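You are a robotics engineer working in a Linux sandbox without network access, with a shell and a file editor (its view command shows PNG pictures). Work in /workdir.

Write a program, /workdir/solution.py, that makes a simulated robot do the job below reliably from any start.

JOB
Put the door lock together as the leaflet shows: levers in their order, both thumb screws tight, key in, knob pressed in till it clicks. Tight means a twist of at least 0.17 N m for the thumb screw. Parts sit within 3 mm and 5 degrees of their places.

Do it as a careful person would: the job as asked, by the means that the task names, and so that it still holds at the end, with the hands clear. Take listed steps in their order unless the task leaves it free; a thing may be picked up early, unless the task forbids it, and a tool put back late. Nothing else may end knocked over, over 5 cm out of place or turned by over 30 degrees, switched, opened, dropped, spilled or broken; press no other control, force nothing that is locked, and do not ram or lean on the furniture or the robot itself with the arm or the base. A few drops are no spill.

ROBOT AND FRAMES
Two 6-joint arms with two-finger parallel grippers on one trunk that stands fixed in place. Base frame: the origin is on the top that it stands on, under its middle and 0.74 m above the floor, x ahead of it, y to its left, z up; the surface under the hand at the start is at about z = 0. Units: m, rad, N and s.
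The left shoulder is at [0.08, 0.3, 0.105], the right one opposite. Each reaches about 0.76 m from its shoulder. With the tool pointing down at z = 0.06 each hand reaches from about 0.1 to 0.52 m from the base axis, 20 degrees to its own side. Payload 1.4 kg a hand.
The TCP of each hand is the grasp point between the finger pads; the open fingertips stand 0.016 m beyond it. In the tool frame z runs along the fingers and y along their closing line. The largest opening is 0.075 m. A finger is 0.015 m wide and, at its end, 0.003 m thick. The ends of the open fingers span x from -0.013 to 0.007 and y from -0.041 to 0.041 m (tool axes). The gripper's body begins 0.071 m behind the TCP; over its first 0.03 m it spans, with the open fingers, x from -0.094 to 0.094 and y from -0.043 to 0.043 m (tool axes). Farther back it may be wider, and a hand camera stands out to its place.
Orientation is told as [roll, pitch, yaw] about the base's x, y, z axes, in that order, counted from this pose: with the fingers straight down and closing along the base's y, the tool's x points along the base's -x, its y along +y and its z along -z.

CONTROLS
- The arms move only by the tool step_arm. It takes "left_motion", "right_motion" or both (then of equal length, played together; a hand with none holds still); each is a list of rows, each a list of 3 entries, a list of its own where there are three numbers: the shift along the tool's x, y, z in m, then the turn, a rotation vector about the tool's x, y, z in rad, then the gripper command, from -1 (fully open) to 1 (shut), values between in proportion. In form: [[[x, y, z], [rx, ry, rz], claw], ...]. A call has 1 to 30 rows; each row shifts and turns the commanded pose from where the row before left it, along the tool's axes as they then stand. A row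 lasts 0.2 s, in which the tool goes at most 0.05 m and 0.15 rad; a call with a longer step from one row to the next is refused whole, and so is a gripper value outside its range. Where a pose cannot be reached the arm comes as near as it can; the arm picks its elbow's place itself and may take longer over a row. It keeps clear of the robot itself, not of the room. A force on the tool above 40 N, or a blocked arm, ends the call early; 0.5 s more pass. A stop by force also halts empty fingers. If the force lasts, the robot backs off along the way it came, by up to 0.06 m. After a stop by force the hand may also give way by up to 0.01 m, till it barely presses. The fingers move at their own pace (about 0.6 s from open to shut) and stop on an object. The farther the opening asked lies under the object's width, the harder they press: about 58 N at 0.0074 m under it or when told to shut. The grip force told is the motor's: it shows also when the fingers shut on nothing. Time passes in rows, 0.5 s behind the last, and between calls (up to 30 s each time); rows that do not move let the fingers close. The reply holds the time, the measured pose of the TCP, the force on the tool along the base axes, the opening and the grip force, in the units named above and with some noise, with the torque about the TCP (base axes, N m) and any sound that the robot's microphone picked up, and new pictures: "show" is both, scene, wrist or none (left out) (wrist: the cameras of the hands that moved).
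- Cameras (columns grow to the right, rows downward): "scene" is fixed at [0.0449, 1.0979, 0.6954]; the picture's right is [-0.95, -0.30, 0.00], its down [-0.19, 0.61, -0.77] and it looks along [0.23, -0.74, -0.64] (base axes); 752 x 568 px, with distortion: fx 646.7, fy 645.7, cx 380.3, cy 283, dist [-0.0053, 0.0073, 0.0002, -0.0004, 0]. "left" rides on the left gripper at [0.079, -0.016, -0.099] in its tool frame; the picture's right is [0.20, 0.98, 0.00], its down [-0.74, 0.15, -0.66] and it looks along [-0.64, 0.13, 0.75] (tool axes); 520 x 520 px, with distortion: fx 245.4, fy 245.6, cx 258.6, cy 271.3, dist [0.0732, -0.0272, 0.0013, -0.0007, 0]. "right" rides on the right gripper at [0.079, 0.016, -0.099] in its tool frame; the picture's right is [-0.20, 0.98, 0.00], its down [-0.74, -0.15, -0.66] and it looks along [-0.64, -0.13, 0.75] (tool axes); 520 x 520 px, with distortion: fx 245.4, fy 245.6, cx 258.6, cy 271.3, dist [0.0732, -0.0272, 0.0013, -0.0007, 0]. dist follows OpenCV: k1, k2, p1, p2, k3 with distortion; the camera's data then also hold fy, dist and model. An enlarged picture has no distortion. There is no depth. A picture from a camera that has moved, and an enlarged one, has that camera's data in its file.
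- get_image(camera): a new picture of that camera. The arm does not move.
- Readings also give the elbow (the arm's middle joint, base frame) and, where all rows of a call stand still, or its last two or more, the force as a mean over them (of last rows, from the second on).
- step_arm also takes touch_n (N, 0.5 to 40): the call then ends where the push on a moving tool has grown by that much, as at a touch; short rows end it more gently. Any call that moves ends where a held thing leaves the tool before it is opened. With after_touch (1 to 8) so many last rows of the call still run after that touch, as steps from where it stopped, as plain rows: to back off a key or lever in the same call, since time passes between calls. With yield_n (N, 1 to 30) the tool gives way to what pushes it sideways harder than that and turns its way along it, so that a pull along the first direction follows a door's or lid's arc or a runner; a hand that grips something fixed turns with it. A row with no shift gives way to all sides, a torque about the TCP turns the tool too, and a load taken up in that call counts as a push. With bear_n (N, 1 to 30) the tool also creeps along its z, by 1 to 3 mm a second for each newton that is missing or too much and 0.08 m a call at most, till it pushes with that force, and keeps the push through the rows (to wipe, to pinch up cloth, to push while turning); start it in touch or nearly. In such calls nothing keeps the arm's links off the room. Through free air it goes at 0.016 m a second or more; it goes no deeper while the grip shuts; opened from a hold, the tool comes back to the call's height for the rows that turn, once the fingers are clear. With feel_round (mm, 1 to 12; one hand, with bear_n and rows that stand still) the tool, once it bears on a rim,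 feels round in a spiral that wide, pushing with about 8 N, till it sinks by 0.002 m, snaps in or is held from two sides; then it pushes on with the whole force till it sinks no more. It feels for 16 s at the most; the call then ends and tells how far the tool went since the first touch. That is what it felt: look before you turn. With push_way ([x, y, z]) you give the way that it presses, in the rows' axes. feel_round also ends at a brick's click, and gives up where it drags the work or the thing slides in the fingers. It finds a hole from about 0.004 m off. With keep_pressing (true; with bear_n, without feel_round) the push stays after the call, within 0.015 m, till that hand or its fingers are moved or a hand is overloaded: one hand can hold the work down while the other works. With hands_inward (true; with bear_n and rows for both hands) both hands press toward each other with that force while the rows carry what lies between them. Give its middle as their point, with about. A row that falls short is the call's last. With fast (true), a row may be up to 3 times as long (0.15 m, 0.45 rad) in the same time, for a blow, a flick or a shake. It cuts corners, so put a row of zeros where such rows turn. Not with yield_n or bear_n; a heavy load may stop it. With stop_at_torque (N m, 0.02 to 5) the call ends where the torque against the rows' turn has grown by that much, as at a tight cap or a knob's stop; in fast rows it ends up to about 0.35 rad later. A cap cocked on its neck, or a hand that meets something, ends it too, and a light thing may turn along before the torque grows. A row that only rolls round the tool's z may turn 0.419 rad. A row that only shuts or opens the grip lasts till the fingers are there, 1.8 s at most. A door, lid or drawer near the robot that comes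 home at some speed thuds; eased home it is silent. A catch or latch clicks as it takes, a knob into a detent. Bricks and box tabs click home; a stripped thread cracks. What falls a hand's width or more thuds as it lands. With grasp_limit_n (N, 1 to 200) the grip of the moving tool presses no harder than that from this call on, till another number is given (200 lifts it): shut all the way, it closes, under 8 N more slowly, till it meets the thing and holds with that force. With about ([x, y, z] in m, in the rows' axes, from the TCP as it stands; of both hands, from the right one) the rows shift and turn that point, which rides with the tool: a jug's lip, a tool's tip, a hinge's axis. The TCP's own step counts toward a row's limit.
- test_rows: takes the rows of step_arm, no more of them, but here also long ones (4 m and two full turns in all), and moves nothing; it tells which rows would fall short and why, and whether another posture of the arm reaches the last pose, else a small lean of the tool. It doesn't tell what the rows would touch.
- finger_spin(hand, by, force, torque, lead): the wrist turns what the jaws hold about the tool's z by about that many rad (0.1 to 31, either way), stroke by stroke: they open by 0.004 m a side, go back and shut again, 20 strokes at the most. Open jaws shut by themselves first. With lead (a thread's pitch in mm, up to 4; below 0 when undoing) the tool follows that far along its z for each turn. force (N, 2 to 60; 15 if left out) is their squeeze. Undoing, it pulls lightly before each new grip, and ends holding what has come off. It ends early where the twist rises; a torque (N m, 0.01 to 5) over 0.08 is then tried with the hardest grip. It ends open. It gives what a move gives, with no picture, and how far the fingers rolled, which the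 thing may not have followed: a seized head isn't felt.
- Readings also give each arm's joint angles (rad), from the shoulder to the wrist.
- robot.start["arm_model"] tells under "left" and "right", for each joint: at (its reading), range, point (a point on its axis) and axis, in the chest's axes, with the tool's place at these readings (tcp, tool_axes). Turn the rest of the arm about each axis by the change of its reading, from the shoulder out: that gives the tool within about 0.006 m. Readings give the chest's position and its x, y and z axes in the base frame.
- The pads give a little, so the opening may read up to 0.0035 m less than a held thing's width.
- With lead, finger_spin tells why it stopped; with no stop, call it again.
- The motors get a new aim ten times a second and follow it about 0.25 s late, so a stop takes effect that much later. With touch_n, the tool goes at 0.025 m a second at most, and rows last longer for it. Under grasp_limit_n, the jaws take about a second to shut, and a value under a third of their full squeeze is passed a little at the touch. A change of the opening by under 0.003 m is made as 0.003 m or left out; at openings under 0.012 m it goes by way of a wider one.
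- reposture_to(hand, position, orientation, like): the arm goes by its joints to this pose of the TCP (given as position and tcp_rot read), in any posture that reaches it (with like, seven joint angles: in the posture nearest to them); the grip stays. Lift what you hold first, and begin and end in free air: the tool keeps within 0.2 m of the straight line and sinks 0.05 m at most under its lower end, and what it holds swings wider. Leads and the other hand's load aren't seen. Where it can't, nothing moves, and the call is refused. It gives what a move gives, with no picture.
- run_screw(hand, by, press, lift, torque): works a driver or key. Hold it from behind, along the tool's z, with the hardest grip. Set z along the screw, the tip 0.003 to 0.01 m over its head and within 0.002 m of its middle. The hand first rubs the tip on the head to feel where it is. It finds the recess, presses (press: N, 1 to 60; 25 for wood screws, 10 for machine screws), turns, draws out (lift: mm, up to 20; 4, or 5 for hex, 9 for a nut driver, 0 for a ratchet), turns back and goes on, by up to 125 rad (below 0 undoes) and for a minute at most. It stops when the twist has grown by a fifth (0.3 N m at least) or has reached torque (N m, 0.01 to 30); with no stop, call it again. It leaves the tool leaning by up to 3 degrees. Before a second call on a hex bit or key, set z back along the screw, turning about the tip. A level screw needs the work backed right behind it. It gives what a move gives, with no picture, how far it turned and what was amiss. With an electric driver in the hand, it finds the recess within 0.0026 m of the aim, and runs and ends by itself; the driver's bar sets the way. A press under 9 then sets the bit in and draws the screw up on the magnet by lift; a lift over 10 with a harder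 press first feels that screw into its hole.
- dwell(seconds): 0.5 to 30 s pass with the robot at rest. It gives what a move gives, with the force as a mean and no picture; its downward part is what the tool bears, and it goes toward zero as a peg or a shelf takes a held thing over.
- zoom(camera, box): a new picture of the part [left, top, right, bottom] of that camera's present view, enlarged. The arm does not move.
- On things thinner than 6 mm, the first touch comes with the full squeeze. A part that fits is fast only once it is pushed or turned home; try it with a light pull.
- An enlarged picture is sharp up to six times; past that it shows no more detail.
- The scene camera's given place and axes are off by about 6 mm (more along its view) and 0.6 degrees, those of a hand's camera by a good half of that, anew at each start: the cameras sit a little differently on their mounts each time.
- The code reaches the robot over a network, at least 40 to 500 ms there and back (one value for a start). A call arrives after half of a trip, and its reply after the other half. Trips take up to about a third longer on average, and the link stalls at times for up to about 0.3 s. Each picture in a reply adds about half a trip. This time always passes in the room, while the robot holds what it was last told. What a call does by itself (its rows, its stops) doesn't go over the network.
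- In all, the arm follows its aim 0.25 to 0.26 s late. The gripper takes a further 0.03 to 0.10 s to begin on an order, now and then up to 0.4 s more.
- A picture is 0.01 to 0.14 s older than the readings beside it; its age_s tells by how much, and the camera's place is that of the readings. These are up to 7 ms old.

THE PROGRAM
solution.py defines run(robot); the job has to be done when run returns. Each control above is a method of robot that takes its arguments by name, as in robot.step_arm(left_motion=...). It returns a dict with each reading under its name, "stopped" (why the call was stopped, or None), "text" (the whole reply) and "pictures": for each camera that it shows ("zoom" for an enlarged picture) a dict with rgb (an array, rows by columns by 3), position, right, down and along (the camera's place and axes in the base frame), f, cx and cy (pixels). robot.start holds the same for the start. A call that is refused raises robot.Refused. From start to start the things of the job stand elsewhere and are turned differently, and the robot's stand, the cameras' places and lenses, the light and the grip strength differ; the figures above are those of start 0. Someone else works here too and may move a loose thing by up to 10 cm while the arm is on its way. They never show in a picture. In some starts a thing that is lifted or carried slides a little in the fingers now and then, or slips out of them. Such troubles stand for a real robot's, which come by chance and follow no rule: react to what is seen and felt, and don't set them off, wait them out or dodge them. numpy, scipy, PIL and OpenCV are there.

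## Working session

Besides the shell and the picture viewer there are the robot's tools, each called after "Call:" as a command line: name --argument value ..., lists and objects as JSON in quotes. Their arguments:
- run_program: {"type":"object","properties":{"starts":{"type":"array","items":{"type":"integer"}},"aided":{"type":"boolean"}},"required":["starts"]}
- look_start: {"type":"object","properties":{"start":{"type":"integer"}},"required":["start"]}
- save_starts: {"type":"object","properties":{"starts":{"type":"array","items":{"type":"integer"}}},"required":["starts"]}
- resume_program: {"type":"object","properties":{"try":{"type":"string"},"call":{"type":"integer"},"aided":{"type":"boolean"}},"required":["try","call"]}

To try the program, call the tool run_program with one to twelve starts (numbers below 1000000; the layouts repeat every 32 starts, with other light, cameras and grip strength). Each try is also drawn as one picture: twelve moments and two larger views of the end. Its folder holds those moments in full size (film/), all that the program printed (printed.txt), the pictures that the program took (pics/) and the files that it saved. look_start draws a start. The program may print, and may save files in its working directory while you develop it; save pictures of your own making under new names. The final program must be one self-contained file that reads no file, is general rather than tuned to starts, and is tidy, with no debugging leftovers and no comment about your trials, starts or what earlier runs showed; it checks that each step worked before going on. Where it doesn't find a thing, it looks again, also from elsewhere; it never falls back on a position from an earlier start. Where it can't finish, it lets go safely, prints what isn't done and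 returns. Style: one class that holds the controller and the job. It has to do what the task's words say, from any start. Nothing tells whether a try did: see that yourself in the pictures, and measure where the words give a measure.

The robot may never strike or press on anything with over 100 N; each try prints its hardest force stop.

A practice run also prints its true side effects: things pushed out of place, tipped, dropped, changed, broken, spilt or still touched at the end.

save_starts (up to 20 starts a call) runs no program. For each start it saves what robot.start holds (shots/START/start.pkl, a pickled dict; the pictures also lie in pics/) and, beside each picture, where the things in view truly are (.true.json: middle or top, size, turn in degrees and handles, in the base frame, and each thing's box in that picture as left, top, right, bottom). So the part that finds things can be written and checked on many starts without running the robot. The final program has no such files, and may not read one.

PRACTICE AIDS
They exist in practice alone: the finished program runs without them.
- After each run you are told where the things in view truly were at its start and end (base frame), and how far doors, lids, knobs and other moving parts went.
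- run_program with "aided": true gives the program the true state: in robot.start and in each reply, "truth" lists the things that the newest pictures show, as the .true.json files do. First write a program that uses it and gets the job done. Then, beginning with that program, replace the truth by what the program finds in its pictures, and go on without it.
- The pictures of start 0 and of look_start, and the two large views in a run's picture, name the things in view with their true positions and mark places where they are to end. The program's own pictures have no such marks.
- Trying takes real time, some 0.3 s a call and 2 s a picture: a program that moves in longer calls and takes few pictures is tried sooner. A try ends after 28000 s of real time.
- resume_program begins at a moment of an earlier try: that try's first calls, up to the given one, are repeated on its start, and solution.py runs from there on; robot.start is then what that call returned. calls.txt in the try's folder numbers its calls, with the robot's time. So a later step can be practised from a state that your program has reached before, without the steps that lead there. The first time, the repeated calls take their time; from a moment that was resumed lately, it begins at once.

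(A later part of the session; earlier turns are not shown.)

```bash
cd /workdir && cat src/p0_head.py src/p1_shapes.py src/p2_parts.py
```

```text
"""Puts the door lock together with the left arm, guided by its hand camera.

Things are found by fitting their known edges to the pictures. The lock case is the frame of reference
(origin under its middle, x toward the bolt ends, z up); each sight of it also corrects the arm's model.
"""
from functools import lru_cache
from types import SimpleNamespace as NS

import cv2
import numpy as np
from scipy import ndimage
from scipy.spatial import cKDTree
from scipy.spatial.transform import Rotation

MM, DEG = 1e-3, np.pi / 180
X, Y, Z = np.eye(3)


# ---------------------------------------------------------------- poses

def unit(v):
    v = np.asarray(v, float)
    return v / np.maximum(np.linalg.norm(v, axis=-1, keepdims=True), 1e-12)


def norm(v):
    return np.linalg.norm(v, axis=-1)


def turn(vector):
    vector = np.array(vector, float)
    return Rotation.from_rotvec(vector.reshape(-1, 3)).as_matrix().reshape(vector.shape + (3,))


def turn_of(p):
    return Rotation.from_matrix(p[..., :3, :3].reshape(-1, 3, 3)).as_rotvec().reshape(p.shape[:-2] + (3,))


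def pose(place=(0, 0, 0), axes=np.eye(3)):
    out = np.zeros(np.broadcast_shapes(np.shape(place)[:-1], np.shape(axes)[:-2]) + (4, 4))
    out[..., :3, :3], out[..., :3, 3], out[..., 3, 3] = axes, place, 1
    return out


def spun(vector):
    return pose(axes=turn(vector))


def inv(p):
    back = np.swapaxes(p[..., :3, :3], -1, -2)
    return pose(-(back @ p[..., :3, 3:])[..., 0], back)


def carry(p, points):
    """Points given in a pose's frame (or in each of several poses), in the outer frame."""
    points = np.asarray(points)
    return points @ np.swapaxes(p[..., :3, :3], -1, -2) + (p[..., None, :3, 3] if points.ndim > 1 else p[..., :3, 3])


def nudged(p, twist, pivot):
    """The pose turned about a pivot and shifted, both in the outer frame."""
    return pose(pivot + twist[..., :3], turn(twist[..., 3:])) @ pose(-pivot) @ p


def twist_to(p, q, pivot):
    """The twist about a pivot that takes pose p to pose q."""
    change = pose(-pivot) @ q @ inv(p) @ pose(pivot)
    return np.concatenate([change[..., :3, 3], turn_of(change)], -1)


def squared_up(axes):
    u, _, v = np.linalg.svd(axes)
    return u @ v


def spread(shift, angle):
    """An information matrix from standard deviations in mm and degrees."""
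    return np.diag(np.r_[np.broadcast_to(shift, 3) * MM, np.broadcast_to(angle, 3) * DEG] ** -2.0)


# ---------------------------------------------------------------- shapes, drawn in mm

def rect(x0, x1, y0, y1):
    return [(x0, y0), (x1, y0), (x1, y1), (x0, y1)]


def prism(ring, z0, z1, cut=False, top=None):
    """An upright solid over a ring of corners; `top` is the ring at z1 if it tapers."""
    low, high = np.c_[ring, np.full(len(ring), z0)], np.c_[ring if top is None else top, np.full(len(ring), z1)]
    return NS(kind='prism', low=low * 1.0, high=high * 1.0, cut=cut, hull=np.vstack([low, high]))


def lathe(profile, at=(0, 0), cut=False):
    """An upright round solid from its (radius, height) profile, listed from the bottom up."""
    profile = np.array(profile, float)
    hull = [(at[0] + s * r, at[1] + s * r, z) for r, z in profile for s in (-1, 1)]
    return NS(kind='lathe', profile=profile, at=np.array([*at, 0.0]), cut=cut, hull=np.array(hull))


def wire(line, radius):
    """A round wire along closely spaced points."""
    return NS(kind='wire', line=line, radius=radius, cut=False, hull=np.vstack([line - radius, line + radius]))


def post(x, y, a, b, z0, z1, z2, chamfer):
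    body, tip = (rect(x - a + c, x + a - c, y - b + c, y + b - c) for c in (0, chamfer))
    return [prism(body, z0, z1), prism(body, z1, z2, top=tip)]


def within(solid, p):
    if solid.kind == 'wire':
        return cKDTree(solid.line).query(p, distance_upper_bound=solid.radius)[0] < solid.radius
    if solid.kind == 'lathe':
        r, z = solid.profile.T
        return norm((p - solid.at)[:, :2]) < np.interp(p[:, 2], z + 1e-6 * np.arange(len(z)), r, left=-1, right=-1)
    x, y, z = p.T
    t = (z - solid.low[0, 2]) / (solid.high[0, 2] - solid.low[0, 2])
    corners = [low[:2, None] + t * (high - low)[:2, None] for low, high in zip(solid.low, solid.high)]
    odd = np.zeros(len(p), bool)
    for (ax, ay), (bx, by) in zip(corners, corners[1:] + corners[:1]):
        odd ^= ((ay > y) != (by > y)) & (((x - ax) * (by - ay) - (y - ay) * (bx - ax)) * (by - ay) < 0)
    return odd & (t > 0) & (t < 1)


def filled(solids, points):
    out = np.zeros(len(points), bool)
    for solid in solids:
        near = np.flatnonzero(((points > solid.hull.min(0)) & (points < solid.hull.max(0))).all(1))
        out[near[within(solid, points[near])]] = not solid.cut
    return out


def along(a, b, pitch):
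    n = max(1, round(norm(b - a) / pitch))
    return a + np.outer((np.arange(n) + 0.5) / n, b - a)


def solid_edges(solid, pitch):
    """Samples of a solid's edges (point, direction) and of its round sides (centre, axis, radius, slope)."""
    edges, sides = [], []
    if solid.kind == 'prism':
        ways = unit(np.roll(solid.low, -1, 0) - solid.low)
        sharp = np.sum(ways * np.roll(ways, 1, 0), 1) < 0.8
        lines = [pair for ring in (solid.low, solid.high) for pair in zip(ring, np.roll(ring, -1, 0))]
        for a, b in lines + list(zip(solid.low[sharp], solid.high[sharp])):
            edges += [(*p, *unit(b - a)) for p in along(a, b, pitch)]
    elif solid.kind == 'lathe':
        line = np.vstack([(0, solid.profile[0, 1]), solid.profile, (0, solid.profile[-1, 1])])
        ways = unit(np.diff(line, axis=0))
        for (r, z), before, after in zip(solid.profile, ways, ways[1:]):
            if before @ after < 0.8:
                for a in np.linspace(0, 2 * np.pi, max(12, int(2 * np.pi * r / pitch)), endpoint=False):
                    edges.append((*solid.at + (r * np.cos(a), r * np.sin(a), z), -np.sin(a), np.cos(a), 0))
        for a, b, way in zip(solid.profile, solid.profile[1:], ways[1:]):
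            if way[1] > 0.1 and not solid.cut:
                sides += [(*solid.at + z * Z, *Z, r, -way[0] / way[1]) for r, z in along(a, b, pitch)]
    else:
        every = max(1, round(pitch / norm(solid.line[1] - solid.line[0])))
        sides = [(*p, *way, solid.radius, 0) for p, way in zip(solid.line, unit(np.gradient(solid.line, axis=0)))][::every]
    return np.reshape(edges, (-1, 6)), np.reshape(sides, (-1, 8))


def build(solids, pitch=1.2, cell=0.5):
    """A shape (m): its edges and round sides for finding it, its filling and skin for sight and clearance."""
    edges, sides = (np.vstack(each) for each in zip(*(solid_edges(s, pitch) for s in solids)))
    across = unit(np.cross(edges[:, 3:], (0.37, 0.53, 0.76)))
    angles = np.linspace(0, 2 * np.pi, 24, endpoint=False)[:, None, None]
    ring = np.cos(angles) * across + np.sin(angles) * np.cross(edges[:, 3:], across)
    share = filled(solids, (edges[:, :3] + 0.2 * ring).reshape(-1, 3)).reshape(24, -1).sum(0)
    edges = edges[(share > 1) & (share < 23) & (np.abs(share - 12) > 1)]
    hull = np.vstack([s.hull for s in solids if not s.cut])
    low, high = hull.min(0), hull.max(0)
    shape = NS(edge=edges[:, :3] * MM, way=edges[:, 3:], centre=sides[:, :3] * MM, axis=sides[:, 3:6],
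               radius=sides[:, 6] * MM, slope=sides[:, 7], low=low * MM, high=high * MM, cell=cell * MM,
               middle=(low + high) / 2 * MM, size=norm(high - low) * MM, core=None, members=())
    if cell:
        corner = low - 1.13 * cell
        grid = np.zeros(np.ceil((high - corner) / cell + 1).astype(int), bool)
        for solid in solids:
            first, last = (np.clip((v - corner) / cell, 0, np.array(grid.shape) - 1).astype(int)
                           for v in (solid.hull.min(0), solid.hull.max(0)))
            for k in range(first[2], last[2] + 1):
                cells = np.mgrid[first[0]:last[0] + 1, first[1]:last[1] + 1, k:k + 1].reshape(3, -1).T
                grid[tuple(cells[within(solid, corner + (cells + 0.5) * cell)].T)] = not solid.cut
        shape.corner, shape.core = corner * MM, ndimage.binary_erosion(grid)
        skin = (corner + (np.argwhere(grid & ~shape.core) + 0.5) * cell) * MM
        shape.tree, shape.skin = cKDTree(thinned(skin, MM)), thinned(skin, 3 * MM)
    return shape


def thinned(points, spacing):
    cells = np.floor((points - points.min(0)) / spacing).astype(np.int64)
    return points[np.unique(cells @ (1, 1 << 20, 1 << 40), return_index=True)[1]]


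def block(x0, x1, y0, y1, z0, z1):
    return build([prism(rect(x0, x1, y0, y1), z0, z1)], pitch=3, cell=0)


def joined(*members):
    """One shape out of several (shape, pose), for finding them together."""
    return NS(members=members, middle=carry(members[0][1], members[0][0].middle), size=members[0][0].size)


def in_core(shape, cells):
    return shape.core.ravel()[np.ravel_multi_index(cells.astype(np.int32).T, shape.core.shape, mode='clip')]


def distance(shape, points, most):
    """How far the points lie from the shape, up to a limit."""
    out = norm(np.maximum(np.maximum(shape.low - points, points - shape.high), 0))
    near = out < most
    if shape.core is not None and near.any():
        outside = ~in_core(shape, (points[near] - shape.corner) / shape.cell)
        out[near] = np.minimum(shape.tree.query(points[near], distance_upper_bound=most)[0] - shape.cell / 2, most) * outside
    return np.minimum(out, most)


def hidden(shape, points, eye):
    """Which points the shape hides from the eye (all in the shape's frame)."""
    rays = unit(eye - points)
    with np.errstate(divide='ignore', invalid='ignore'):
        a, b = (shape.low - points) / rays, (shape.high - points) / rays
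    enter, leave = np.maximum(np.minimum(a, b).max(1), 0.5 * MM), np.minimum(np.maximum(a, b).min(1), norm(eye - points))
    if shape.core is None:
        return leave > enter + MM
    out, live = np.zeros(len(points), bool), np.flatnonzero(leave > enter)
    start = ((points + rays * enter[:, None] - shape.corner) / shape.cell).astype(np.float32)
    rays, left, steps = rays.astype(np.float32), (leave - enter) / shape.cell, np.arange(0, 36, 1.5, dtype=np.float32)
    while len(live):
        out[live] = in_core(shape, start[live, None] + rays[live, None] * steps[:, None]).any(0)
        steps = steps + 36
        live = live[~out[live] & (left[live] > steps[0])]
    return out


def in_sight(points, eye, things):
    """Which points none of the things (shape, pose) hides."""
    out = np.ones(len(points), bool)
    if len(points):
        way = unit(points.mean(0) - eye)
        cone = np.arccos(np.clip(unit(points - eye) @ way, -1, 1).min())
    for shape, place in things:
        middle = carry(place, shape.middle) - eye
        if out.any() and np.arccos(min(unit(middle) @ way, 1)) < cone + 2 * np.arctan(shape.size / 2 / norm(middle)):
            out[out] = ~hidden(shape, carry(inv(place), points[out]), carry(inv(place), eye))
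    return out


def outline(shape, place, eye, others=(), most=None):
    """The shape's edge points that the eye sees, with the normals of their planes of sight, in the outer frame."""
    if shape.members:
        each = [(member, place @ where) for member, where in shape.members]
        found = [outline(*it, eye, [*others, *each[:i], *each[i + 1:]], most) for i, it in enumerate(each)]
        return tuple(np.vstack(v) for v in zip(*found))
    e = carry(inv(place), eye)
    every = 1 + (len(shape.edge) + 2 * len(shape.radius)) // most if most else 1
    points = shape.edge[::every]
    normals = np.cross(unit(points - e), shape.way[::every])
    keep = norm(normals) > 0.25
    points, normals = points[keep], unit(normals[keep])
    if len(shape.radius):
        centre, axis, radius, slope = (v[::every] for v in (shape.centre, shape.axis, shape.radius, shape.slope))
        height = np.sum((e - centre) * axis, 1)
        out = e - centre - height[:, None] * axis
        cos = ((radius - slope * height) / np.maximum(norm(out), 1e-9))[:, None]
        keep = np.abs(cos[:, 0]) < 0.97
        aside = np.sqrt(1 - np.minimum(cos ** 2, 1)) * np.cross(axis, unit(out))
        for side in (cos * unit(out) + aside, cos * unit(out) - aside):
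            points = np.vstack([points, (centre + radius[:, None] * side)[keep]])
            normals = np.vstack([normals, unit(side + slope[:, None] * axis)[keep]])
    keep = ~hidden(shape, points, e)
    points, normals = carry(place, points[keep]), normals[keep] @ place[:3, :3].T
    keep = in_sight(points, eye, others)
    return points[keep], normals[keep]


# ---------------------------------------------------------------- the lock, its board and the hand

PILLARS = ((-58, -2), (52, 2))
SPINDLE, KEYHOLE = (-20, 26), (-5, -41)
TABLE = -12 * MM


def case_solids():
    solids = [prism(rect(-75.75, 75.75, -51.8, 51.8), 0, 27), prism(rect(-72, 72, -48.1, 48.1), 7, 27, cut=True),
              prism(rect(72, 75.75, 14.2, 37.8), 7, 27, cut=True), prism(rect(72, 75.75, -34.7, -9.3), 7, 27, cut=True),
              lathe([(8.2, 4), (8.2, 7)], SPINDLE, cut=True), lathe([(4, 4), (4, 7)], KEYHOLE, cut=True),
              lathe([(7, 7), (7, 10.2), (2.95, 10.2), (2.95, 24.6), (1.9, 26.6)], (-55, -22)),
              *post(18, -22, 2.95, 2.95, 7, 25.2, 26.5, 1.3)]
    for at in PILLARS:
        solids += [lathe([(5.9, 7), (5.9, 26.15)], at), lathe([(2.9, 10), (2.9, 26.15)], at, cut=True)]
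    for y in (18.4, 33.6):
        solids += [prism(rect(21, 29, y - 2.95, y + 2.95), 7, 16.6), prism(rect(-72, -60.2, y - 1.5, y + 1.5), 7, 14.5)]
    return solids


def latch_solids():
    return [prism(rect(-67.5, -5.2, -20.8, 20.8), 0, 11.9), prism(rect(-63.3, -10.5, -17.25, 17.25), 0, 11.9, cut=True),
            prism(rect(-5.2, 33.4, -3.8, 3.8), 0, 11.9),
            prism([(33.4, -10.7), (55.2, -10.7), (67.2, 8), (67.2, 10.7), (33.4, 10.7)], 0, 18.8)]


def follower_solids():
    return [lathe([(7.5, 0), (7.5, 3), (8.95, 3), (8.95, 22.8), (7.45, 22.8), (7.45, 26.8), (6.6, 28)]),
            prism(rect(-4.33, 4.33, -4.33, 4.33), 0, 28, cut=True),
            prism(rect(-16.9, -12.5, -13.9, 13.9), 3.1, 14.9), prism(rect(-12.5, -5, -4.05, 4.05), 3.1, 14.9)]


def spring_solids():
    t = np.linspace(-0.5, 0.5, 1200)
    return [wire(np.c_[4.65 * np.cos(16 * np.pi * t), 4.65 * np.sin(16 * np.pi * t), 24.3 * t], 0.85)]


def dead_bolt_solids():
    return [prism(rect(-62.5, 25.1, -11.9, 11.9), 0, 3.85), prism(rect(25.1, 62.3, -11.9, 11.9), 0, 18.9),
            prism(rect(-13.2, -2.6, -3.77, 3.77), 0, 3.85, cut=True)]


def lever_solids(belly):
    def corner(x, y, start):
        return [(x + 4.9 * np.cos(a), y + 4.9 * np.sin(a)) for a in (start + np.linspace(0, 90, 5)) * DEG]

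    ring = (corner(-45.1, -6.1, 180) + [(-10.4, -11), (-0.3, belly), (17.8, belly), (26, -11)]
            + corner(45.1, -6.1, 270) + corner(45.1, 6.1, 0) + corner(-45.1, 6.1, 90))
    gate = [(24.4, -4.15), (39.4, -4.15), (39.4, 0), (45, 0), (45, 4.15), (24.4, 4.15)]
    return [prism(ring, 0, 4.35), lathe([(3.65, 0), (3.65, 4.35)], (-41, 0), cut=True), prism(gate, 0, 4.35, cut=True)]


def cover_solids():
    x, y = KEYHOLE
    return [prism(rect(-75.8, 75.8, -51.8, 51.8), 0, 3), lathe([(14.8, 3), (14.8, 15)], SPINDLE),
            lathe([(8.9, 0), (8.9, 15)], SPINDLE, cut=True), lathe([(3.9, 0), (3.9, 3)], KEYHOLE, cut=True),
            prism(rect(-18.5, x, y - 2.35, y + 2.35), 0, 3, cut=True),
            *(lathe([(3.5, 0), (3.5, 3)], at, cut=True) for at in PILLARS)]


def screw_solids():
    return [lathe([(2.5, 0), (2.5, 11.2), (11.35, 11.2), (11.35, 23.4), (9.9, 25)])]


def key_solids():
    a = np.linspace(0, 2 * np.pi, 300)
    return [lathe([(3, 0), (3, 49)]), prism(rect(-12.5, -2, -1.7, 1.7), 4, 20),
            wire(np.c_[10.7 * np.sin(a), 0 * a, 61.5 - 10.7 * np.cos(a)], 2.7)]


def knob_solids():
    ball = [(23 * np.cos(a), 67 + 17.7 * np.sin(a)) for a in np.linspace(-65, 85, 16) * DEG]
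    return [prism(rect(-2.8, 2.8, -2.8, 2.8), 0, 2, top=rect(-4, 4, -4, 4)), prism(rect(-4, 4, -4, 4), 2, 36),
            lathe([(12, 36), (12, 38), (8.4, 41), (8.4, 50.9)] + ball)]


FINGER = np.array([(16, -5.7, 5.7, 0, 2.9), (-11, -29.2, 6.3, 0.76, 7.3), (-40, -54.3, 6.6, 2.5, 19),
                   (-54, -80, 7, 3, 26), (-71, -95, 7, 3, 30)])  # z, then x from .. to, then y from .. to


def finger_shape(side):
    rings = [rect(x0, x1, side * y0, side * y1) for _, x0, x1, y0, y1 in FINGER]
    shape = build([prism(rings[i + 1], FINGER[i + 1, 0], FINGER[i, 0], top=rings[i]) for i in range(4)], cell=0.8)
    plain = shape.edge[:, 2] > -36 * MM
    shape.edge, shape.way = shape.edge[plain], shape.way[plain]
    return shape


@lru_cache
def hand_points(opening):
    """Points (m) on the fingers, the gripper's body and the camera in the tool's frame, with the room each needs."""
    points = []
    for z in (16, 14, 11.5, 9, 6, 3, 0, -4, -8, -13, -19, -26, -34, -43, -54, -64):
        x0, x1, y0, y1 = (np.interp(-z, -FINGER[:, 0], column) for column in FINGER.T[1:])
        for x in np.linspace(x0, x1, 5 if z > -10 else 7):
            points += [(x, side * (opening / MM / 2 + y), z, (16 - z) / 14) for y in (y0, y1) for side in (-1, 1)]
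    points += [(x, y, z, 8) for x in np.linspace(-93, 7, 8) for y in np.linspace(-43, 43, 7) for z in (-72, -98)]
    points += [(x, -16, -99, 20) for x in (30, 55, 79)] + [(-82, 0, -110, 20), (-44, 0, -125, 38)]
    return np.array(points) * MM
```

```bash
cd /workdir && cat src/p3_vision.py src/p5_see.py dev/exp_survey.py solution.py tools/mk.py
```

```text
# ---------------------------------------------------------------- pictures

def make_view(picture):
    """A picture without distortion, its camera's pose and the strength and direction of its edges."""
    rgb, f, centre = picture['rgb'], picture['f'], np.array([picture['cx'], picture['cy']])
    if 'dist' in picture:
        lens, plain = (np.array([[f, 0, centre[0]], [0, fy, centre[1]], [0, 0, 1]]) for fy in (picture['fy'], f))
        rgb = cv2.undistort(rgb, lens, np.array(picture['dist'], float), None, plain)
    level = cv2.GaussianBlur(rgb.astype(np.float32), (0, 0), 0.7)
    local = cv2.GaussianBlur(level, (0, 0), 4) + 40
    gx, gy = (cv2.Scharr(level, -1, *d, scale=1 / 32) / local for d in ((1, 0), (0, 1)))
    tensor = np.dstack([(gx * gx).mean(2), (gx * gy).mean(2), (gy * gy).mean(2)])
    noise = max(float(np.sqrt(np.median(tensor[..., 0] + tensor[..., 2]))), 0.002)
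    axes = squared_up(np.c_[picture['right'], picture['down'], picture['along']])
    return NS(rgb=rgb, f=f, centre=centre, pose=pose(picture['position'], axes), tensor=tensor / noise ** 2, maps={})


def project(view, points):
    p = carry(inv(view.pose), points)
    return view.centre + view.f * p[..., :2] / np.maximum(p[..., 2:], 1e-3), p[..., 2]


def sight(view, pixels):
    """The directions in which the camera sees these pixels."""
    p = (np.asarray(pixels, float) - view.centre) / view.f
    return unit(np.concatenate([p, np.ones_like(p[..., :1])], -1) @ view.pose[:3, :3].T)


def in_picture(view, pixels, margin=2):
    return ((pixels > margin) & (pixels < np.array(view.rgb.shape[1::-1]) - 1 - margin)).all(-1)


def edge_strength(tensor, nx, ny):
    """How surely an edge with this normal lies here, from 0 to 1, and its plain contrast."""
    across = tensor[..., 0] * nx * nx + 2 * tensor[..., 1] * nx * ny + tensor[..., 2] * ny * ny
    clear = np.sqrt(np.maximum(across - 3 * (tensor[..., 0] + tensor[..., 2] - across) - 4, 0))
    return clear / (clear + 4), np.sqrt(np.maximum(across, 0))


def edge_peaks(view, points, normals, reach):
    """For each model point, the picture's edges along its normal: px per m there, their offsets (px) and weights."""
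    pixels, depth = project(view, points)
    flat = normals @ view.pose[:3, :2]
    gain, flat, steps = view.f / depth / norm(flat), unit(flat), np.arange(-reach, reach + 1.0)
    at = (pixels[:, None] + steps[:, None] * flat[:, None]).astype(np.float32)
    sure, size = edge_strength(cv2.remap(view.tensor, at, None, cv2.INTER_LINEAR), flat[:, :1], flat[:, 1:])
    a, b, c = size[:, :-2], size[:, 1:-1], size[:, 2:]
    peak = (b >= a) & (b > c)
    return gain, steps[1:-1] + np.where(peak, 0.5 * (a - c) / np.minimum(a - 2 * b + c, -1e-9), 0), sure[:, 1:-1] * peak


def refine(view, shape, place, prior, others=(), widths=(4, 2, 1, 0.7), expected=None, most=None):
    """Fit a shape's pose to the view's edges. `prior` is the information matrix of the expected pose."""
    expected = place if expected is None else expected
    pivot = carry(expected, shape.middle)
    for width in widths:
        points, normals = outline(shape, place, view.pose[:3, 3], others, most)
        keep = in_picture(view, project(view, points)[0])
        if keep.sum() < 12:
            return NS(pose=place, score=0.0, count=0, share=0.0, info=prior)
        points, normals = points[keep], normals[keep]
        gain, offsets, weights = edge_peaks(view, points, normals, int(3 * width) + 4)
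        rows = np.c_[normals, np.cross(points - pivot, normals)] * gain[:, None]
        step, pull = np.zeros(6), twist_to(place, expected, pivot)
        for _ in range(8):
            miss = offsets - (rows @ step)[:, None]
            like = weights * np.exp(-0.5 * (miss / width) ** 2)
            trust = like / (like.sum(1, keepdims=True) + 0.15) / (2 * width) ** 2
            info = (rows.T * trust.sum(1)) @ rows + prior
            step += np.linalg.solve(info, rows.T @ (trust * miss).sum(1) + prior @ (pull - step))
        place = nudged(place, step, pivot)
    score = (weights * np.exp(-0.5 * (miss / 1.2) ** 2)).max(1)
    return NS(pose=place, score=float(score.mean()), count=len(score), share=keep.mean(), info=info)


def edge_maps(view, shrink):
    """Blurred maps of the edges in each of 12 directions, at a coarser scale."""
    if shrink not in view.maps:
        maps = []
        for a in np.arange(12, dtype=np.float32) * np.float32(np.pi / 12):
            sure = edge_strength(view.tensor, np.cos(a), np.sin(a))[0]
            sure = cv2.dilate(cv2.blur(sure, (3, 3)), np.ones((shrink | 1,) * 2))[::shrink, ::shrink]
            maps.append(cv2.GaussianBlur(sure, (0, 0), 0.7))
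        view.maps[shrink] = np.array(maps) - 0.5 * np.mean(maps, 0)
    return view.maps[shrink]


def slide(view, shape, places, reach, others=(), shrink=3, level=False):
    """Shift each pose across the picture (or along the table) to where its edges fit; gives (score, pose), best first."""
    eye, out = view.pose[:3, 3], []
    r = int(np.ceil(reach * view.f / max(project(view, carry(places[0], shape.middle))[1], 0.05) / shrink))
    padded = np.pad(edge_maps(view, shrink), ((0, 0), (2 * r, 2 * r), (2 * r, 2 * r)))
    windows = np.lib.stride_tricks.sliding_window_view(padded, (2 * r + 1, 2 * r + 1), (1, 2))
    for place in places:
        points, normals = outline(shape, place, eye, others, 500)
        cells = np.round(project(view, points)[0] / shrink).astype(int) + r
        keep = ((cells >= 0) & (cells < windows.shape[2:0:-1])).all(1)
        flat = normals[keep] @ view.pose[:3, :2]
        bins = np.round(np.arctan2(flat[:, 1], flat[:, 0]) / np.pi * 12).astype(int) % 12
        total = windows[bins, cells[keep, 1], cells[keep, 0]].sum(0) / (len(points) + 10)
        middle = carry(place, shape.middle)
        best = np.array(np.unravel_index(total.argmax(), total.shape)[::-1])
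        ray = sight(view, project(view, middle)[0] + (best - r) * shrink)
        if level:
            moved = pose(eye + ray * (middle[2] - eye[2]) / min(ray[2], -0.1) - middle) @ place
        else:
            moved = nudged(place, np.r_[0, 0, 0, np.cross(unit(middle - eye), ray)], eye)
        out.append((float(total.max()), moved))
    return sorted(out, key=lambda each: -each[0])


    # ------------------------------------------------------------ looking

    def look(self, point, radius):
        """An enlarged picture of the hand camera round a point."""
        seen = carry(inv(self.tool() @ self.lens()), point)
        lens = self.robot.start['pictures']['left']
        size, slope = np.array(lens['rgb'].shape[1::-1]), seen[:2] / max(seen[2], 0.02)
        bend = 1 + min(slope @ slope, 1.5) * lens['dist'][0]
        half = np.clip(lens['f'] * radius / max(seen[2], 0.02), size.min() / 12, size.min() / 2)
        centre = np.clip((lens['cx'], lens['cy']) + lens['f'] * slope * bend, half, size - half)
        box = np.round(np.r_[centre - half, centre + half]).astype(int).tolist()
        view = make_view(self.robot.zoom(camera='left', box=box)['pictures']['zoom'])
        self.q = view.q = self.solve(view.pose @ inv(self.mount), self.q, self.chain, margin=-0.1)[0]
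        view.pose = self.tool() @ self.lens()
        return view

    def hand_in(self, view):
        """The fingers and the gripper's body as things (shape, pose) in a view."""
        tool = view.pose @ inv(self.lens())
        return [(finger, tool @ pose(side * self.gap / 2 * Y)) for finger, side in zip(self.fingers, (1, -1))] + [(self.body, tool)]

    def in_the_way(self, view, *skip):
        things = [thing for name, thing in self.things.items() if name not in skip + ('unseen', 'board', 'leaflet', 'arm')]
        if self.held and self.held.name not in skip:
            things.append((self.held.shape, view.pose @ inv(self.lens()) @ self.held.grip))
        return self.hand_in(view) + things

    def track(self, view, shape, expected, shift, angle, others):
        """The best fit of a shape near an expected pose, with doubts in mm and degrees."""
        middle, prior = carry(expected, shape.middle), spread(shift, angle)
        ray = unit(middle - view.pose[:3, 3])
        steps = (0, -1, 1, -2, 2)[:1 + 2 * min(int(np.max(angle) * DEG * shape.size / 0.004), 2)]
        depths = (0, -1, 1)[:1 + 2 * (np.max(shift) > 3)]
        guesses = [nudged(expected, np.r_[ray * d * np.max(shift) * MM, ray * a * np.max(angle) * DEG], middle)
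                   for a in steps for d in depths]
        starts = [expected] + [place for _, place in slide(view, shape, guesses, 2.5 * np.max(shift) * MM, others)[:3]]
        fits = [refine(view, shape, place, prior, others, (5, 3, 1.5), expected, 600) for place in starts]
        return refine(view, shape, max(fits, key=lambda fit: fit.score).pose, prior, others, (1.5, 1, 0.7), expected)

    def see_fingers(self, view):
        """Learn from the open fingers how the camera truly sits on the hand."""
        both = joined(*((finger, pose(side * self.gap / 2 * Y)) for finger, side in zip(self.fingers, (1, -1))))
        view = NS(**{**vars(view), 'pose': self.mount})
        starts = pose(3 * MM * np.vstack([0 * X, np.eye(3), -np.eye(3)]))
        fit = max((refine(view, both, start, spread(4, 0.3), (), (6, 4, 2, 1, 0.7), np.eye(4)) for start in starts),
                  key=lambda fit: fit.score)
        if fit.score > 0.45:
            doubt = np.linalg.inv(spread(0.4, 0.3))
            shift = np.eye(6)
            shift[:3, 3:] = np.cross(np.eye(3), self.mount[:3, 3]).T
            self.flaws[5] = twist_to(self.mount, inv(fit.pose) @ self.mount, self.mount[:3, 3])
            self.mount_seen = self.flaws[5].copy(), np.linalg.inv(shift @ doubt @ shift.T)
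        return fit.score > 0.45

    def anchor(self, view, shift=2.5, angle=1):
        """Correct the view's pose and the arm's model by the lock, if it is in sight."""
        lock = joined(*(self.things[name] for name in ('case', 'lid') if name in self.things))
        others = self.in_the_way(view, 'case', 'lid')
        fit = self.track(view, lock, np.eye(4), shift, angle, others)
        if fit.score < 0.4 or fit.count < 300:
            return False
        fit = refine(view, lock, fit.pose, spread(20, 5), others, (1, 0.7))
        seen = inv(fit.pose) @ view.pose
        rates = self.jacobian(*self.arm(view.q)[1:], self.case.middle)
        doubt = 4 * np.linalg.inv(fit.info) + 0.0008 ** 2 * rates @ rates.T + np.linalg.inv(spread(0.1, 0.03))
        self.sightings.append((view.q, self.way, seen, np.linalg.inv(np.linalg.cholesky(doubt))))
        self.calibrate()
        expected = view.pose = self.tool() @ self.lens()
        fit = refine(view, lock, expected @ inv(seen), spread(0.7, 0.2), self.in_the_way(view, 'case', 'lid'), (1, 0.7), np.eye(4))
        view.pose = inv(fit.pose) @ view.pose
        return True

    def vantages(self, point, reach, slopes=(0, 20, 35), skip=()):
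        """Joint angles, clear of everything, from which the camera sees a point above the fingertips; their slopes."""
        ways = [(h, s, r) for s in slopes for h in range(0, 360, 30 if s else 360) for r in range(0, 360, 30)]
        frames = Rotation.from_euler('ZXZ', np.array(ways) + (0, 180, 0), degrees=True).as_matrix()
        cameras = pose(point - reach * frames[:, :, 2], frames @ turn(-X * 27 * DEG))
        q, reached = self.solve(cameras @ inv(self.lens()), margin=0.08)
        things = [thing for name, thing in self.things.items() if name not in (*skip, 'unseen', 'board')]
        reached &= [ok and in_sight(point[None] + 4 * MM * Z, eye, things)[0] for ok, eye in zip(reached, cameras[:, :3, 3])]
        if reached.any():
            reached[reached] = self.clearance(q[reached], max(self.gap, self.opening), most=0.02) > 0.015
        return q[reached], np.array(ways)[reached, 1]

    def view_of(self, point, reach, radius, unlike=(), skip=()):
        """Move to where the camera sees a point well, if need be from another side than before, and look."""
        for stretch in (1, 1.25, 0.8, 1.6):
            q, slopes = self.vantages(point, reach * stretch, (0, 20, 35, 50), skip)
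            if len(q):
                cost = norm((q - self.q) * (1, 1, 1, 1, 1, 0.4)) + (slopes / 25) ** 2
                eyes = (self.arm(q)[0] @ self.lens())[:, :3]
                for before in unlike:
                    cost += 3 * np.exp(-(norm(eyes[:, :, 3] - before[:3, 3]) / (0.5 * reach)) ** 2)
                self.travel(q[cost.argmin()])
                return self.look(point, radius)
        return None

import pickle,lock as L
from lock import *
def run(robot):
    s=Locksmith(robot); out=[]; truth={}
    def note(r):
        for t in r.get('truth',[]):
            if not any(np.allclose(t['centre'],u['centre'],atol=.003) for u in truth.get(t['name'],[])): truth.setdefault(t['name'],[]).append(t)
    note(robot.start); z=robot.zoom
    def zoom(**k):
        r=z(**k); note(r); s.pic=r['pictures']['zoom']; return r
    s.robot=NS(zoom=zoom,step_arm=robot.step_arm,start=robot.start)
    def keep(tag,v,**k): out.append(dict(tag=tag,pic=s.pic,q=v.q,way=s.way.copy(),pose=v.pose,gap=s.gap,**k))
    v=s.view_of(np.array([.35,.25,.01]),.3,.2); keep('first',v)
    tip=s.look(s.tool()[:3,3],.06); ok=s.see_fingers(tip); keep('fingers',tip)
    c=truth['lock case'][0]; C=pose((*c['centre'][:2],0),turn(Z*c['yaw']*DEG))
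    s.stand=inv(C)@s.stand; s.things={'case':(s.case,np.eye(4)),'unseen':s.things['unseen'],
      'leaflet':(block(-620,-20,0,200,0,300),pose((0,.168,TABLE),turn(-X*27*DEG))),'arm':(block(-45,45,-45,45,0,150),s.stand@pose((*s.points[0,:2],0)))}
    v=s.look(s.case.middle,.13); res=[s.anchor(v,12,3)]; keep('cal',v)
    for reach,slopes in ((.25,(0,20)),(.38,(50,)),(.36,(35,50)),(.25,(20,35)),(.42,(50,)),(.3,(20,35,50))):
        q,_=s.vantages(s.case.middle,reach,slopes)
        if not len(q): continue
        d=np.min([norm((q-o[0])*(2,1,1,1,1,.5)) for o in s.sightings],0) if s.sightings else np.zeros(len(q))
        s.travel(q[d.argmax()]); v=s.look(s.case.middle,.12); p=v.pose; res.append(s.anchor(v,8,2.5)); keep('cal',v); res.append(round(float(norm(twist_to(p,v.pose,p[:3,3])[:3])*1e3),1))
    for i,x in enumerate((.2,.0,-.2,-.4)):
        for y in (-.14,.1)[::(-1)**i]:
            v=s.view_of(np.array([x,y,0]),.32,.2)
            if v: keep('survey',v)
            else: res.append((x,y))
    W=inv(pose((0,0,-TABLE))@C)
    for n in ('latch bolt','spindle follower','coil spring','dead bolt','thumb screw','door knob','door key'):
        for t in truth.get(n,[]):
            v=s.view_of(carry(W,t['centre']),.24,.09 if 'bolt' in n else .06)
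            if v: keep('close',v,thing=t)
            else: res.append(n)
    pickle.dump(dict(start={k:v for k,v in robot.start.items()},out=out,truth=truth,W=W,stand=s.stand,flaws=s.flaws,sightings=s.sightings,mount_seen=s.mount_seen),open('survey.pkl','wb'))
    print(ok,res)
import sys; sys.path.insert(0,'/workdir/dev')
from exp_survey import run
import glob,sys
src=''.join(open(f).read() for f in sorted(glob.glob('/workdir/src/p*.py')))
open('/workdir/dev/lock.py','w').write(src)
if len(sys.argv)>1:
    open('/workdir/solution.py','w').write(src if sys.argv[1]=='final' else "import sys; sys.path.insert(0,'/workdir/dev')\nfrom %s import run\n"%sys.argv[1])
```

```bash
cd /workdir && cat src/p4_ctrl.py
```

```text
# ---------------------------------------------------------------- the robot at work

JOINTS = [0, 1, 3, 4, 5, 6]
MID = np.array([0, 0.4, 1.5, 1.2, 1.57, 0])
WRIST = np.array([0, 0, 0, 1, 1, 1])
DRAG = np.array([5, 14, 14, 10, 12, 12]) * 1e-3  # how far a moving joint trails its command
SHAKE = np.array([7, 18, 18, -13, 15, 14]) * 1e-3  # a change of command that just frees a resting joint
WIDE = 0.075
# Likely size of the arm's flaws. Per joint: offset, gain, give under weight, play; then the stand's and camera's pose.
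FLAWS = np.array([[40, 30, 30, 40, 30, 50], [3, 8, 8, 10, 4, 3], [1, 20, 20, 150, 150, 10], [3, 1, 1, 1, 1.5, 1.5],
                  [30, 30, 10, 15, 25, 50], [3.5, 3.5, 3.5, 5, 5, 5]]) * 1e-3


class Stuck(Exception):
    """The job cannot go on."""


class Locksmith:
    def __init__(self, robot):
        self.robot = robot
        start = robot.start
        model = start['arm_model']['left']
        chest = pose(start['chest position'], np.array(start['chest axes']).T)
        self.rest, self.limits = np.array(model['at'])[JOINTS], np.array(model['range'])[JOINTS]
        self.axes = unit(np.array(model['axis'])[JOINTS]) @ chest[:3, :3].T
        self.points = carry(chest, np.array(model['point'])[JOINTS])
        self.flange = chest @ pose(model['tcp'], squared_up(np.array(model['tool_axes']).T))
        self.screws = np.zeros((6, 4, 4))
        self.screws[:, :3, :3] = np.cross(np.eye(3), self.axes[:, None])
        self.screws[:, :3, 3] = np.cross(self.points, self.axes)
        self.stand, self.flaws, self.sightings = pose((0, 0, TABLE)), np.zeros((6, 6)), []
        self.way, self.bias, self.opening, self.held = np.zeros(6), np.zeros(6), WIDE, None
        self.read(start)
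        self.command = self.q
        self.mount = inv(self.chain(self.q)[0]) @ make_view(start['pictures']['left']).pose
        self.mount_seen = np.zeros(6), np.zeros((6, 6))
        self.fingers = [finger_shape(side) for side in (1, -1)]
        self.body = block(-95, 10, -45, 45, -101, -68)
        self.case = build(case_solids(), pitch=1.8)
        self.things = {'unseen': (block(-1000, 1000, -1000, 1000, 0, 90), np.eye(4))}

    # ------------------------------------------------------------ the arm's model

    def chain(self, q):
        """The tool's pose and the joints' axes and points, as the arm itself reckons them."""
        link, axes, points = np.eye(4), [], []
        for i, screw in enumerate(self.screws):
            angle = (q[..., i] - self.rest[i])[..., None, None]
            link = link @ (np.eye(4) + np.sin(angle) * screw + (1 - np.cos(angle)) * (screw @ screw))
            axes.append(link[..., :3, :3] @ self.axes[i])
            points.append(carry(link, self.points[i]))
        return link @ self.flange, np.stack(axes, -2), np.stack(points, -2)

    def arm(self, q, way=0, flaws=None):
        """The same as they truly lie in the lock's frame, by the flaws known so far."""
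        offset, gain, give, play, stand, _ = np.moveaxis(self.flaws if flaws is None else flaws, -2, 0)
        tool, axes, points = self.chain(q)
        lever = np.sum(np.cross(points - carry(tool, (-0.04, 0, -0.09))[..., None, :], Z) * axes, -1)
        tool, axes, points = self.chain(q + offset + gain * (q - MID) + give * lever + play * way)
        stand = self.stand @ pose(stand[..., :3], turn(stand[..., 3:]))
        return stand @ tool, axes @ np.swapaxes(stand[..., :3, :3], -1, -2), carry(stand, points)

    def tool(self):
        return self.arm(self.q, self.way)[0]

    def lens(self, flaws=None):
        """The camera's true pose on the hand."""
        mount = (self.flaws if flaws is None else flaws)[..., 5, :]
        return nudged(self.mount, mount, self.mount[:3, 3])

    @staticmethod
    def jacobian(axes, points, at):
        return np.swapaxes(np.concatenate([np.cross(axes, at[..., None, :] - points), axes], -1), -1, -2)

    def solve(self, goals, seed=None, model=None, firm=1.0, margin=0.03):
        """Joint angles for tool poses and whether they reach them; with `firm` < 1 the tool's lean may give way."""
        model = model or self.arm
        if seed is None:
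            _, axes, points = model(MID)
            out = carry(goals, (-0.044, 0, -0.165)) - points[0]
            heading = np.arctan2(np.sum(out * axes[1], -1), out @ np.cross(axes[1], Z))
            side = (turn(heading[..., None] * Z) @ axes[1])[..., None, :] @ goals[..., :3, :3]
            seed = MID + heading[..., None] * np.eye(6)[0] * np.sign(axes[0, 2])
            seed[..., 5] = np.arctan2(side[..., 0, 0], side[..., 0, 1]) * -np.sign(axes[5, 2])
        low, high = self.limits[:, 0] + margin, self.limits[:, 1] - margin
        q, weight = np.clip(seed + np.zeros(goals.shape[:-2] + (6,)), low, high), np.repeat([1, 0.2 * firm], 3)
        for _ in range(16):
            tool, axes, points = model(q)
            miss = np.concatenate([(goals - tool)[..., :3, 3], turn_of(goals @ inv(tool))], -1) * weight
            if np.abs(miss).max() < 1e-6:
                break
            rates = self.jacobian(axes, points, tool[..., :3, 3]) * weight[:, None]
            for _ in range(2):
                back = np.swapaxes(rates, -1, -2)
                step = np.linalg.solve(back @ rates + 1e-5 * np.eye(6), back @ miss[..., None])[..., 0]
                rates = rates * ~((q <= low) & (step < 0) | (q >= high) & (step > 0))[..., None, :]
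            q = np.clip(q + step / np.maximum(np.abs(step).max(-1, keepdims=True) / 0.4, 1), low, high)
        return q, norm(miss) < 0.3 * MM

    def calibrate(self):
        """Fit the arm's flaws to all sightings of the lock and of the fingers."""
        q, way, seen, weight = (np.array(v) for v in zip(*self.sightings[:12], *self.sightings[12:][-60:]))
        for _ in range(3):
            trials = self.flaws + np.vstack([np.zeros(36), 1e-5 * np.eye(36)]).reshape(37, 1, 6, 6)
            miss = twist_to(self.arm(q, way, trials)[0] @ self.lens(trials), seen, self.case.middle)
            miss = (weight @ miss[..., None])[..., 0]
            miss = (miss / np.sqrt(1 + np.sum(miss[0] ** 2, -1, keepdims=True) / 30)).reshape(37, -1)
            rates, prior = (miss[0] - miss[1:]) / 1e-5, np.diag(FLAWS.ravel() ** -2.0)
            pull = -prior @ self.flaws.ravel()
            prior[30:, 30:] += self.mount_seen[1]
            pull[30:] += self.mount_seen[1] @ (self.mount_seen[0] - self.flaws[5])
            self.flaws = self.flaws + np.linalg.solve(rates @ rates.T + prior, rates @ miss[0] + pull).reshape(6, 6)

    # ------------------------------------------------------------ moving

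    def read(self, reply):
        self.reply, self.q = reply, np.array(reply['left_joint angles'])[JOINTS]
        self.gap = reply['left_finger_gap']

    def play(self, commands, **limits):
        """Send joint commands, one a row, as the steps of the tool that they stand for."""
        commands = np.clip(commands, self.limits[:, 0] + 0.002, self.limits[:, 1] - 0.002)
        line = [self.command]
        for command in commands:
            line += list(np.linspace(line[-1], command, int(self.stride(line[-1], command) / 0.045) + 2)[1:])
        claw = 1 - 2 * self.opening / WIDE
        for first in range(0, len(line) - 1, 30):
            tools = self.chain(np.array(line[first:first + 31]))[0]
            steps = inv(tools[:-1]) @ tools[1:]
            rows = [[step[:3, 3].tolist(), spin.tolist(), claw] for step, spin in zip(steps, turn_of(steps))]
            self.read(self.robot.step_arm(left_motion=rows, **limits))
            self.command = line[first + len(rows)]
            if self.reply['stopped']:
                self.resync()
                return False
        return True

    def stride(self, a, b):
        """The length of a step between joint angles: the tool's shift, or its turn at 0.32 m a radian."""
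        step = inv(self.chain(a)[0]) @ self.chain(b)[0]
        return np.maximum(norm(step[..., :3, 3]), 0.32 * norm(turn_of(step)))

    def resync(self):
        """After the robot has changed its own command, take the present pose for it."""
        self.command = self.q + self.bias

    def glide(self, path, pace, free=True, **limits):
        """Follow joint angles at so many m a row, leading each joint by its drag. In free air, learn its sag."""
        path = np.vstack([self.q, path])
        rows = np.r_[0, np.cumsum(self.stride(path[:-1], path[1:]) / pace + 1e-9)]
        times = np.linspace(0, rows[-1], int(np.ceil(rows[-1])) + 1)
        line = np.stack([np.interp(times, rows, column) for column in path.T], 1)
        lead = np.tanh(np.diff(line, axis=0) / 0.002)
        lead = np.vstack([lead[:1], (lead[1:] + lead[:-1]) / 2, lead[-1:]])
        done = self.play(line + self.bias + DRAG * lead, **limits)
        self.way = np.where(np.abs(lead[-1]) > 0.5, np.sign(lead[-1]), self.way)
        if done and free:
            self.learn(path[-1], np.abs(lead[-1]) > 0.9)
        return done

    def learn(self, aim, moved):
        miss = aim - self.q
        self.bias = self.bias + np.where(moved, 0.35 * miss, 0) + np.sign(miss) * np.maximum(
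            np.abs(miss) - np.where(moved, 0.007, 1.5 * DRAG), 0) * 0.65

    def shake(self, aim, joints=1, free=True):
        """Bring joints to rest at their aims by a dying quiver, which takes the friction out."""
        sizes = np.linspace(2.3, 1, 8) * (-1) ** np.arange(8)
        self.play(aim + self.bias + np.outer(np.r_[sizes, 0], SHAKE * joints))
        self.way = self.way * (1 - joints)
        if free:
            self.learn(aim, np.ones(6) * joints > 0)

    def line_to(self, goal, count=6):
        """Joint angles along the straight way of the tool to a pose."""
        here = self.tool()
        way = twist_to(here, goal, here[:3, 3])
        return self.solve(nudged(here, np.outer(np.arange(1, count + 1) / count, way), here[:3, 3]), self.q, margin=0.01)[0]

    def set_fingers(self, opening, **limits):
        self.opening = float(np.clip(opening, 0, WIDE))
        self.play([self.command] * 3, **limits)

    # ------------------------------------------------------------ keeping clear

    def room(self, points, skip=(), most=0.03):
        """How far points lie from the table and the known things, up to a limit."""
        flat = points.reshape(-1, 3)
        out, low, high = np.minimum(flat[:, 2] - TABLE, most), flat.min(0), flat.max(0)
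        for name, (shape, place) in self.things.items():
            middle = carry(place, shape.middle)
            if name not in skip and norm(np.maximum(np.maximum(low - middle, middle - high), 0)) < shape.size / 2 + most:
                out = np.minimum(out, distance(shape, carry(inv(place), flat), most))
        return out.reshape(points.shape[:-1])

    def clearance(self, q, opening, skip=(), most=0.012, load=None):
        """The least room round the hand, the wrist and a load (points in the tool's frame) at joint angles."""
        tool, axes, points = self.arm(q)
        hand = hand_points(round(opening, 3))
        wrist = np.stack([points[..., 3, :], points[..., 4, :] + 0.03 * axes[..., 4, :], points[..., 5, :]], -2)
        fine, out = hand[:, 3] < 6 * MM, self.room(wrist, skip, 0.045 + most).min(-1) - 0.045
        for some in (hand[fine], hand[~fine]):
            out = np.minimum(out, (self.room(carry(tool, some[:, :3]), skip, most + some[:, 3].max()) - some[:, 3]).min(-1))
        if load is not None:
            out = np.minimum(out, self.room(carry(tool, load), skip, most).min(-1))
        return np.minimum(out, most)

    def travel(self, goal):
        """Go to joint angles by the lowest way that keeps clear of everything."""
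        ends, opening = np.array([self.q, goal]), max(self.gap, self.opening)
        load = carry(self.held.grip, thinned(self.held.shape.skin, 5 * MM)) if self.held else None
        tools, axes, points = self.arm(ends)
        inward = unit((points[:, 0] - tools[:, :3, 3]) * (1, 1, 0))
        best = None
        for height in (-1, 0.05, 0.07, 0.09, 0.115, 0.14, 0.17, 0.21):
            for back in (0, 0.06)[:1 + (height > 0.08)]:
                rise = np.maximum(height - tools[:, 2, 3], 0)[:, None] * Z
                drawn = back * inward * (norm(points[:, 0] - tools[:, :3, 3]) > 0.3)[:, None]
                via = self.solve(pose([0.5 * rise, rise + drawn]) @ tools, ends, firm=0.2)[0]
                marks = np.array([ends[0], via[0, 0], via[1, 0], via[1, 1], via[0, 1], ends[1]])
                counts = (self.stride(marks[:-1], marks[1:]) / 0.012).astype(int) + 2
                path = np.vstack([marks[:1]] + [np.linspace(a, b, n)[1:] for a, b, n in zip(marks, marks[1:], counts)])
                room = self.clearance(path, opening, most=0.025, load=load)
                gone = np.r_[0, np.cumsum(self.stride(path[:-1], path[1:]))]
                need = np.minimum(np.minimum(room[0] + 0.15 * gone, room[-1] + 0.15 * (gone[-1] - gone)) - MM, 0.014)
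                if best is None or (room - need).min() > best[0]:
                    best = (room - need).min(), path, room, np.minimum(gone, gone[-1] - gone)
                if best[0] >= 0:
                    break
            if best[0] >= 0:
                break
        _, path, room, from_end = best
        pace = np.clip(np.minimum(0.004 + 1.3 * room, 0.012 + 0.6 * from_end), 0.005, 0.028 if self.held else 0.038)
        return self.glide(path[1:], pace[1:])
```

Call:
run_program --starts '[0,1]' --aided true

```text
start 0: the program ran to its end; ended at 85 s after 46 calls; force stops 0; side effects: none; picture: runs/014_start0/film.png
truly, at the start (base frame, m): latch bolt middle [0.148, 0.466, 0.018], turned -70.0 degrees; spindle follower middle [0.36, 0.486, 0.027], turned 157.0 degrees; coil spring middle [0.425, 0.239, 0.018], turned -123.0 degrees; dead bolt middle [0.362, 0.665, 0.01], turned 1.0 degrees; brass lock lever middle [0.31, 0.064, 0.023], turned -90.0 degrees; copper lock lever middle [0.2, 0.064, 0.023], turned -90.0 degrees; blued lock lever middle [0.255, 0.064, 0.023], turned -90.0 degrees; lock cover middle [0.425, 0.035, 0.03], turned -90.0 degrees; door key middle [0.205, 0.198, 0.05], turned -90.0 degrees; thumb screw middle [0.408, 0.156, 0.025], turned 93.0 degrees; thumb screw middle [0.3, 0.462, 0.025], turned 45.0 degrees; door knob middle [0.335, 0.558, 0.028], turned -87.0 degrees; lock case middle [0.33, 0.25, 0.026], turned -90.0 degrees; lock parts board middle [0.33, 0.25, 0.026], turned -90.0 degrees; striped cloth middle [0.626, -0.116, 0.026], its own corners [[0.558, -0.107, 0.001], [0.621, -0.235, 0.001], [0.604, -0.209, 0.057], [0.653, 0.046, 0.001]], 18% lying open; door lock leaflet middle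 [0.6, 0.55, 0.133], turned -90.0 degrees
truly, at the end (base frame, m): latch bolt middle [0.148, 0.466, 0.018], turned -70.0 degrees; spindle follower middle [0.36, 0.486, 0.027], turned 157.0 degrees; coil spring middle [0.425, 0.239, 0.018], turned -123.0 degrees; dead bolt middle [0.362, 0.665, 0.01], turned 1.0 degrees; brass lock lever middle [0.31, 0.064, 0.023], turned -90.0 degrees; copper lock lever middle [0.2, 0.064, 0.023], turned -90.0 degrees; blued lock lever middle [0.255, 0.064, 0.023], turned -90.0 degrees; lock cover middle [0.425, 0.035, 0.03], turned -90.0 degrees; door key middle [0.205, 0.198, 0.05], turned -90.0 degrees; thumb screw middle [0.408, 0.156, 0.025], turned 93.0 degrees; thumb screw middle [0.3, 0.462, 0.025], turned 45.0 degrees; door knob middle [0.335, 0.558, 0.028], turned -87.0 degrees; lock case middle [0.33, 0.25, 0.026], turned -90.0 degrees; lock parts board middle [0.33, 0.25, 0.026], turned -90.0 degrees; striped cloth middle [0.626, -0.116, 0.026], its own corners [[0.558, -0.107, 0.001], [0.621, -0.235, 0.001], [0.604, -0.209, 0.057], [0.653, 0.046, 0.001]], 18% lying open
True [True, True, 7.0, True, 3.8, True, 1.3, True, 1.0]

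start 1: the program ran to its end; ended at 84 s after 47 calls; force stops 0; side effects: none; picture: runs/014_start1/film.png
truly, at the start (base frame, m): latch bolt middle [0.205, 0.369, 0.018], turned -96.0 degrees; spindle follower middle [0.334, 0.375, 0.026], turned -168.0 degrees; coil spring middle [0.371, 0.543, 0.018], turned -99.0 degrees; dead bolt middle [0.511, 0.492, 0.022], turned 76.0 degrees; brass lock lever middle [0.36, 0.064, 0.023], turned -90.0 degrees; copper lock lever middle [0.25, 0.064, 0.023], turned -90.0 degrees; blued lock lever middle [0.305, 0.064, 0.023], turned -90.0 degrees; lock cover middle [0.475, 0.035, 0.03], turned -90.0 degrees; door key middle [0.255, 0.198, 0.05], turned -90.0 degrees; thumb screw middle [0.511, 0.389, 0.025], turned -157.0 degrees; thumb screw middle [0.451, 0.394, 0.025], turned 104.0 degrees; door knob middle [0.357, 0.66, 0.02], turned -62.0 degrees; striped cloth middle [0.676, -0.116, 0.026], its own corners [[0.608, -0.107, 0.001], [0.671, -0.235, 0.001], [0.654, -0.209, 0.057], [0.703, 0.046, 0.001]], 18% lying open; lock case middle [0.38, 0.25, 0.026], turned -90.0 degrees; lock parts board middle [0.38, 0.25, 0.026], turned -90.0 degrees
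truly, at the end (base frame, m): latch bolt middle [0.205, 0.369, 0.018], turned -96.0 degrees; spindle follower middle [0.334, 0.375, 0.026], turned -168.0 degrees; dead bolt middle [0.511, 0.492, 0.022], turned 76.0 degrees; brass lock lever middle [0.36, 0.064, 0.023], turned -90.0 degrees; copper lock lever middle [0.25, 0.064, 0.023], turned -90.0 degrees; blued lock lever middle [0.305, 0.064, 0.023], turned -90.0 degrees; lock cover middle [0.475, 0.035, 0.03], turned -90.0 degrees; door key middle [0.255, 0.198, 0.05], turned -90.0 degrees; thumb screw middle [0.511, 0.389, 0.025], turned -157.0 degrees; thumb screw middle [0.451, 0.394, 0.025], turned 104.0 degrees; door knob middle [0.357, 0.66, 0.02], turned -62.0 degrees; lock case middle [0.38, 0.25, 0.026], turned -90.0 degrees; lock parts board middle [0.38, 0.25, 0.026], turned -90.0 degrees; striped cloth middle [0.676, -0.116, 0.026], its own corners [[0.608, -0.107, 0.001], [0.671, -0.235, 0.001], [0.654, -0.209, 0.057], [0.703, 0.046, 0.001]], 18% lying open
/workdir/dev/lock.py:228: RuntimeWarning: invalid value encountered in multiply
  start = ((points + rays * enter[:, None] - shape.corner) / shape.cell).astype(np.float32)
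True [True, True, 10.6, True, 5.5, True, 1.5, True, 3.1, True, 1.2]
```

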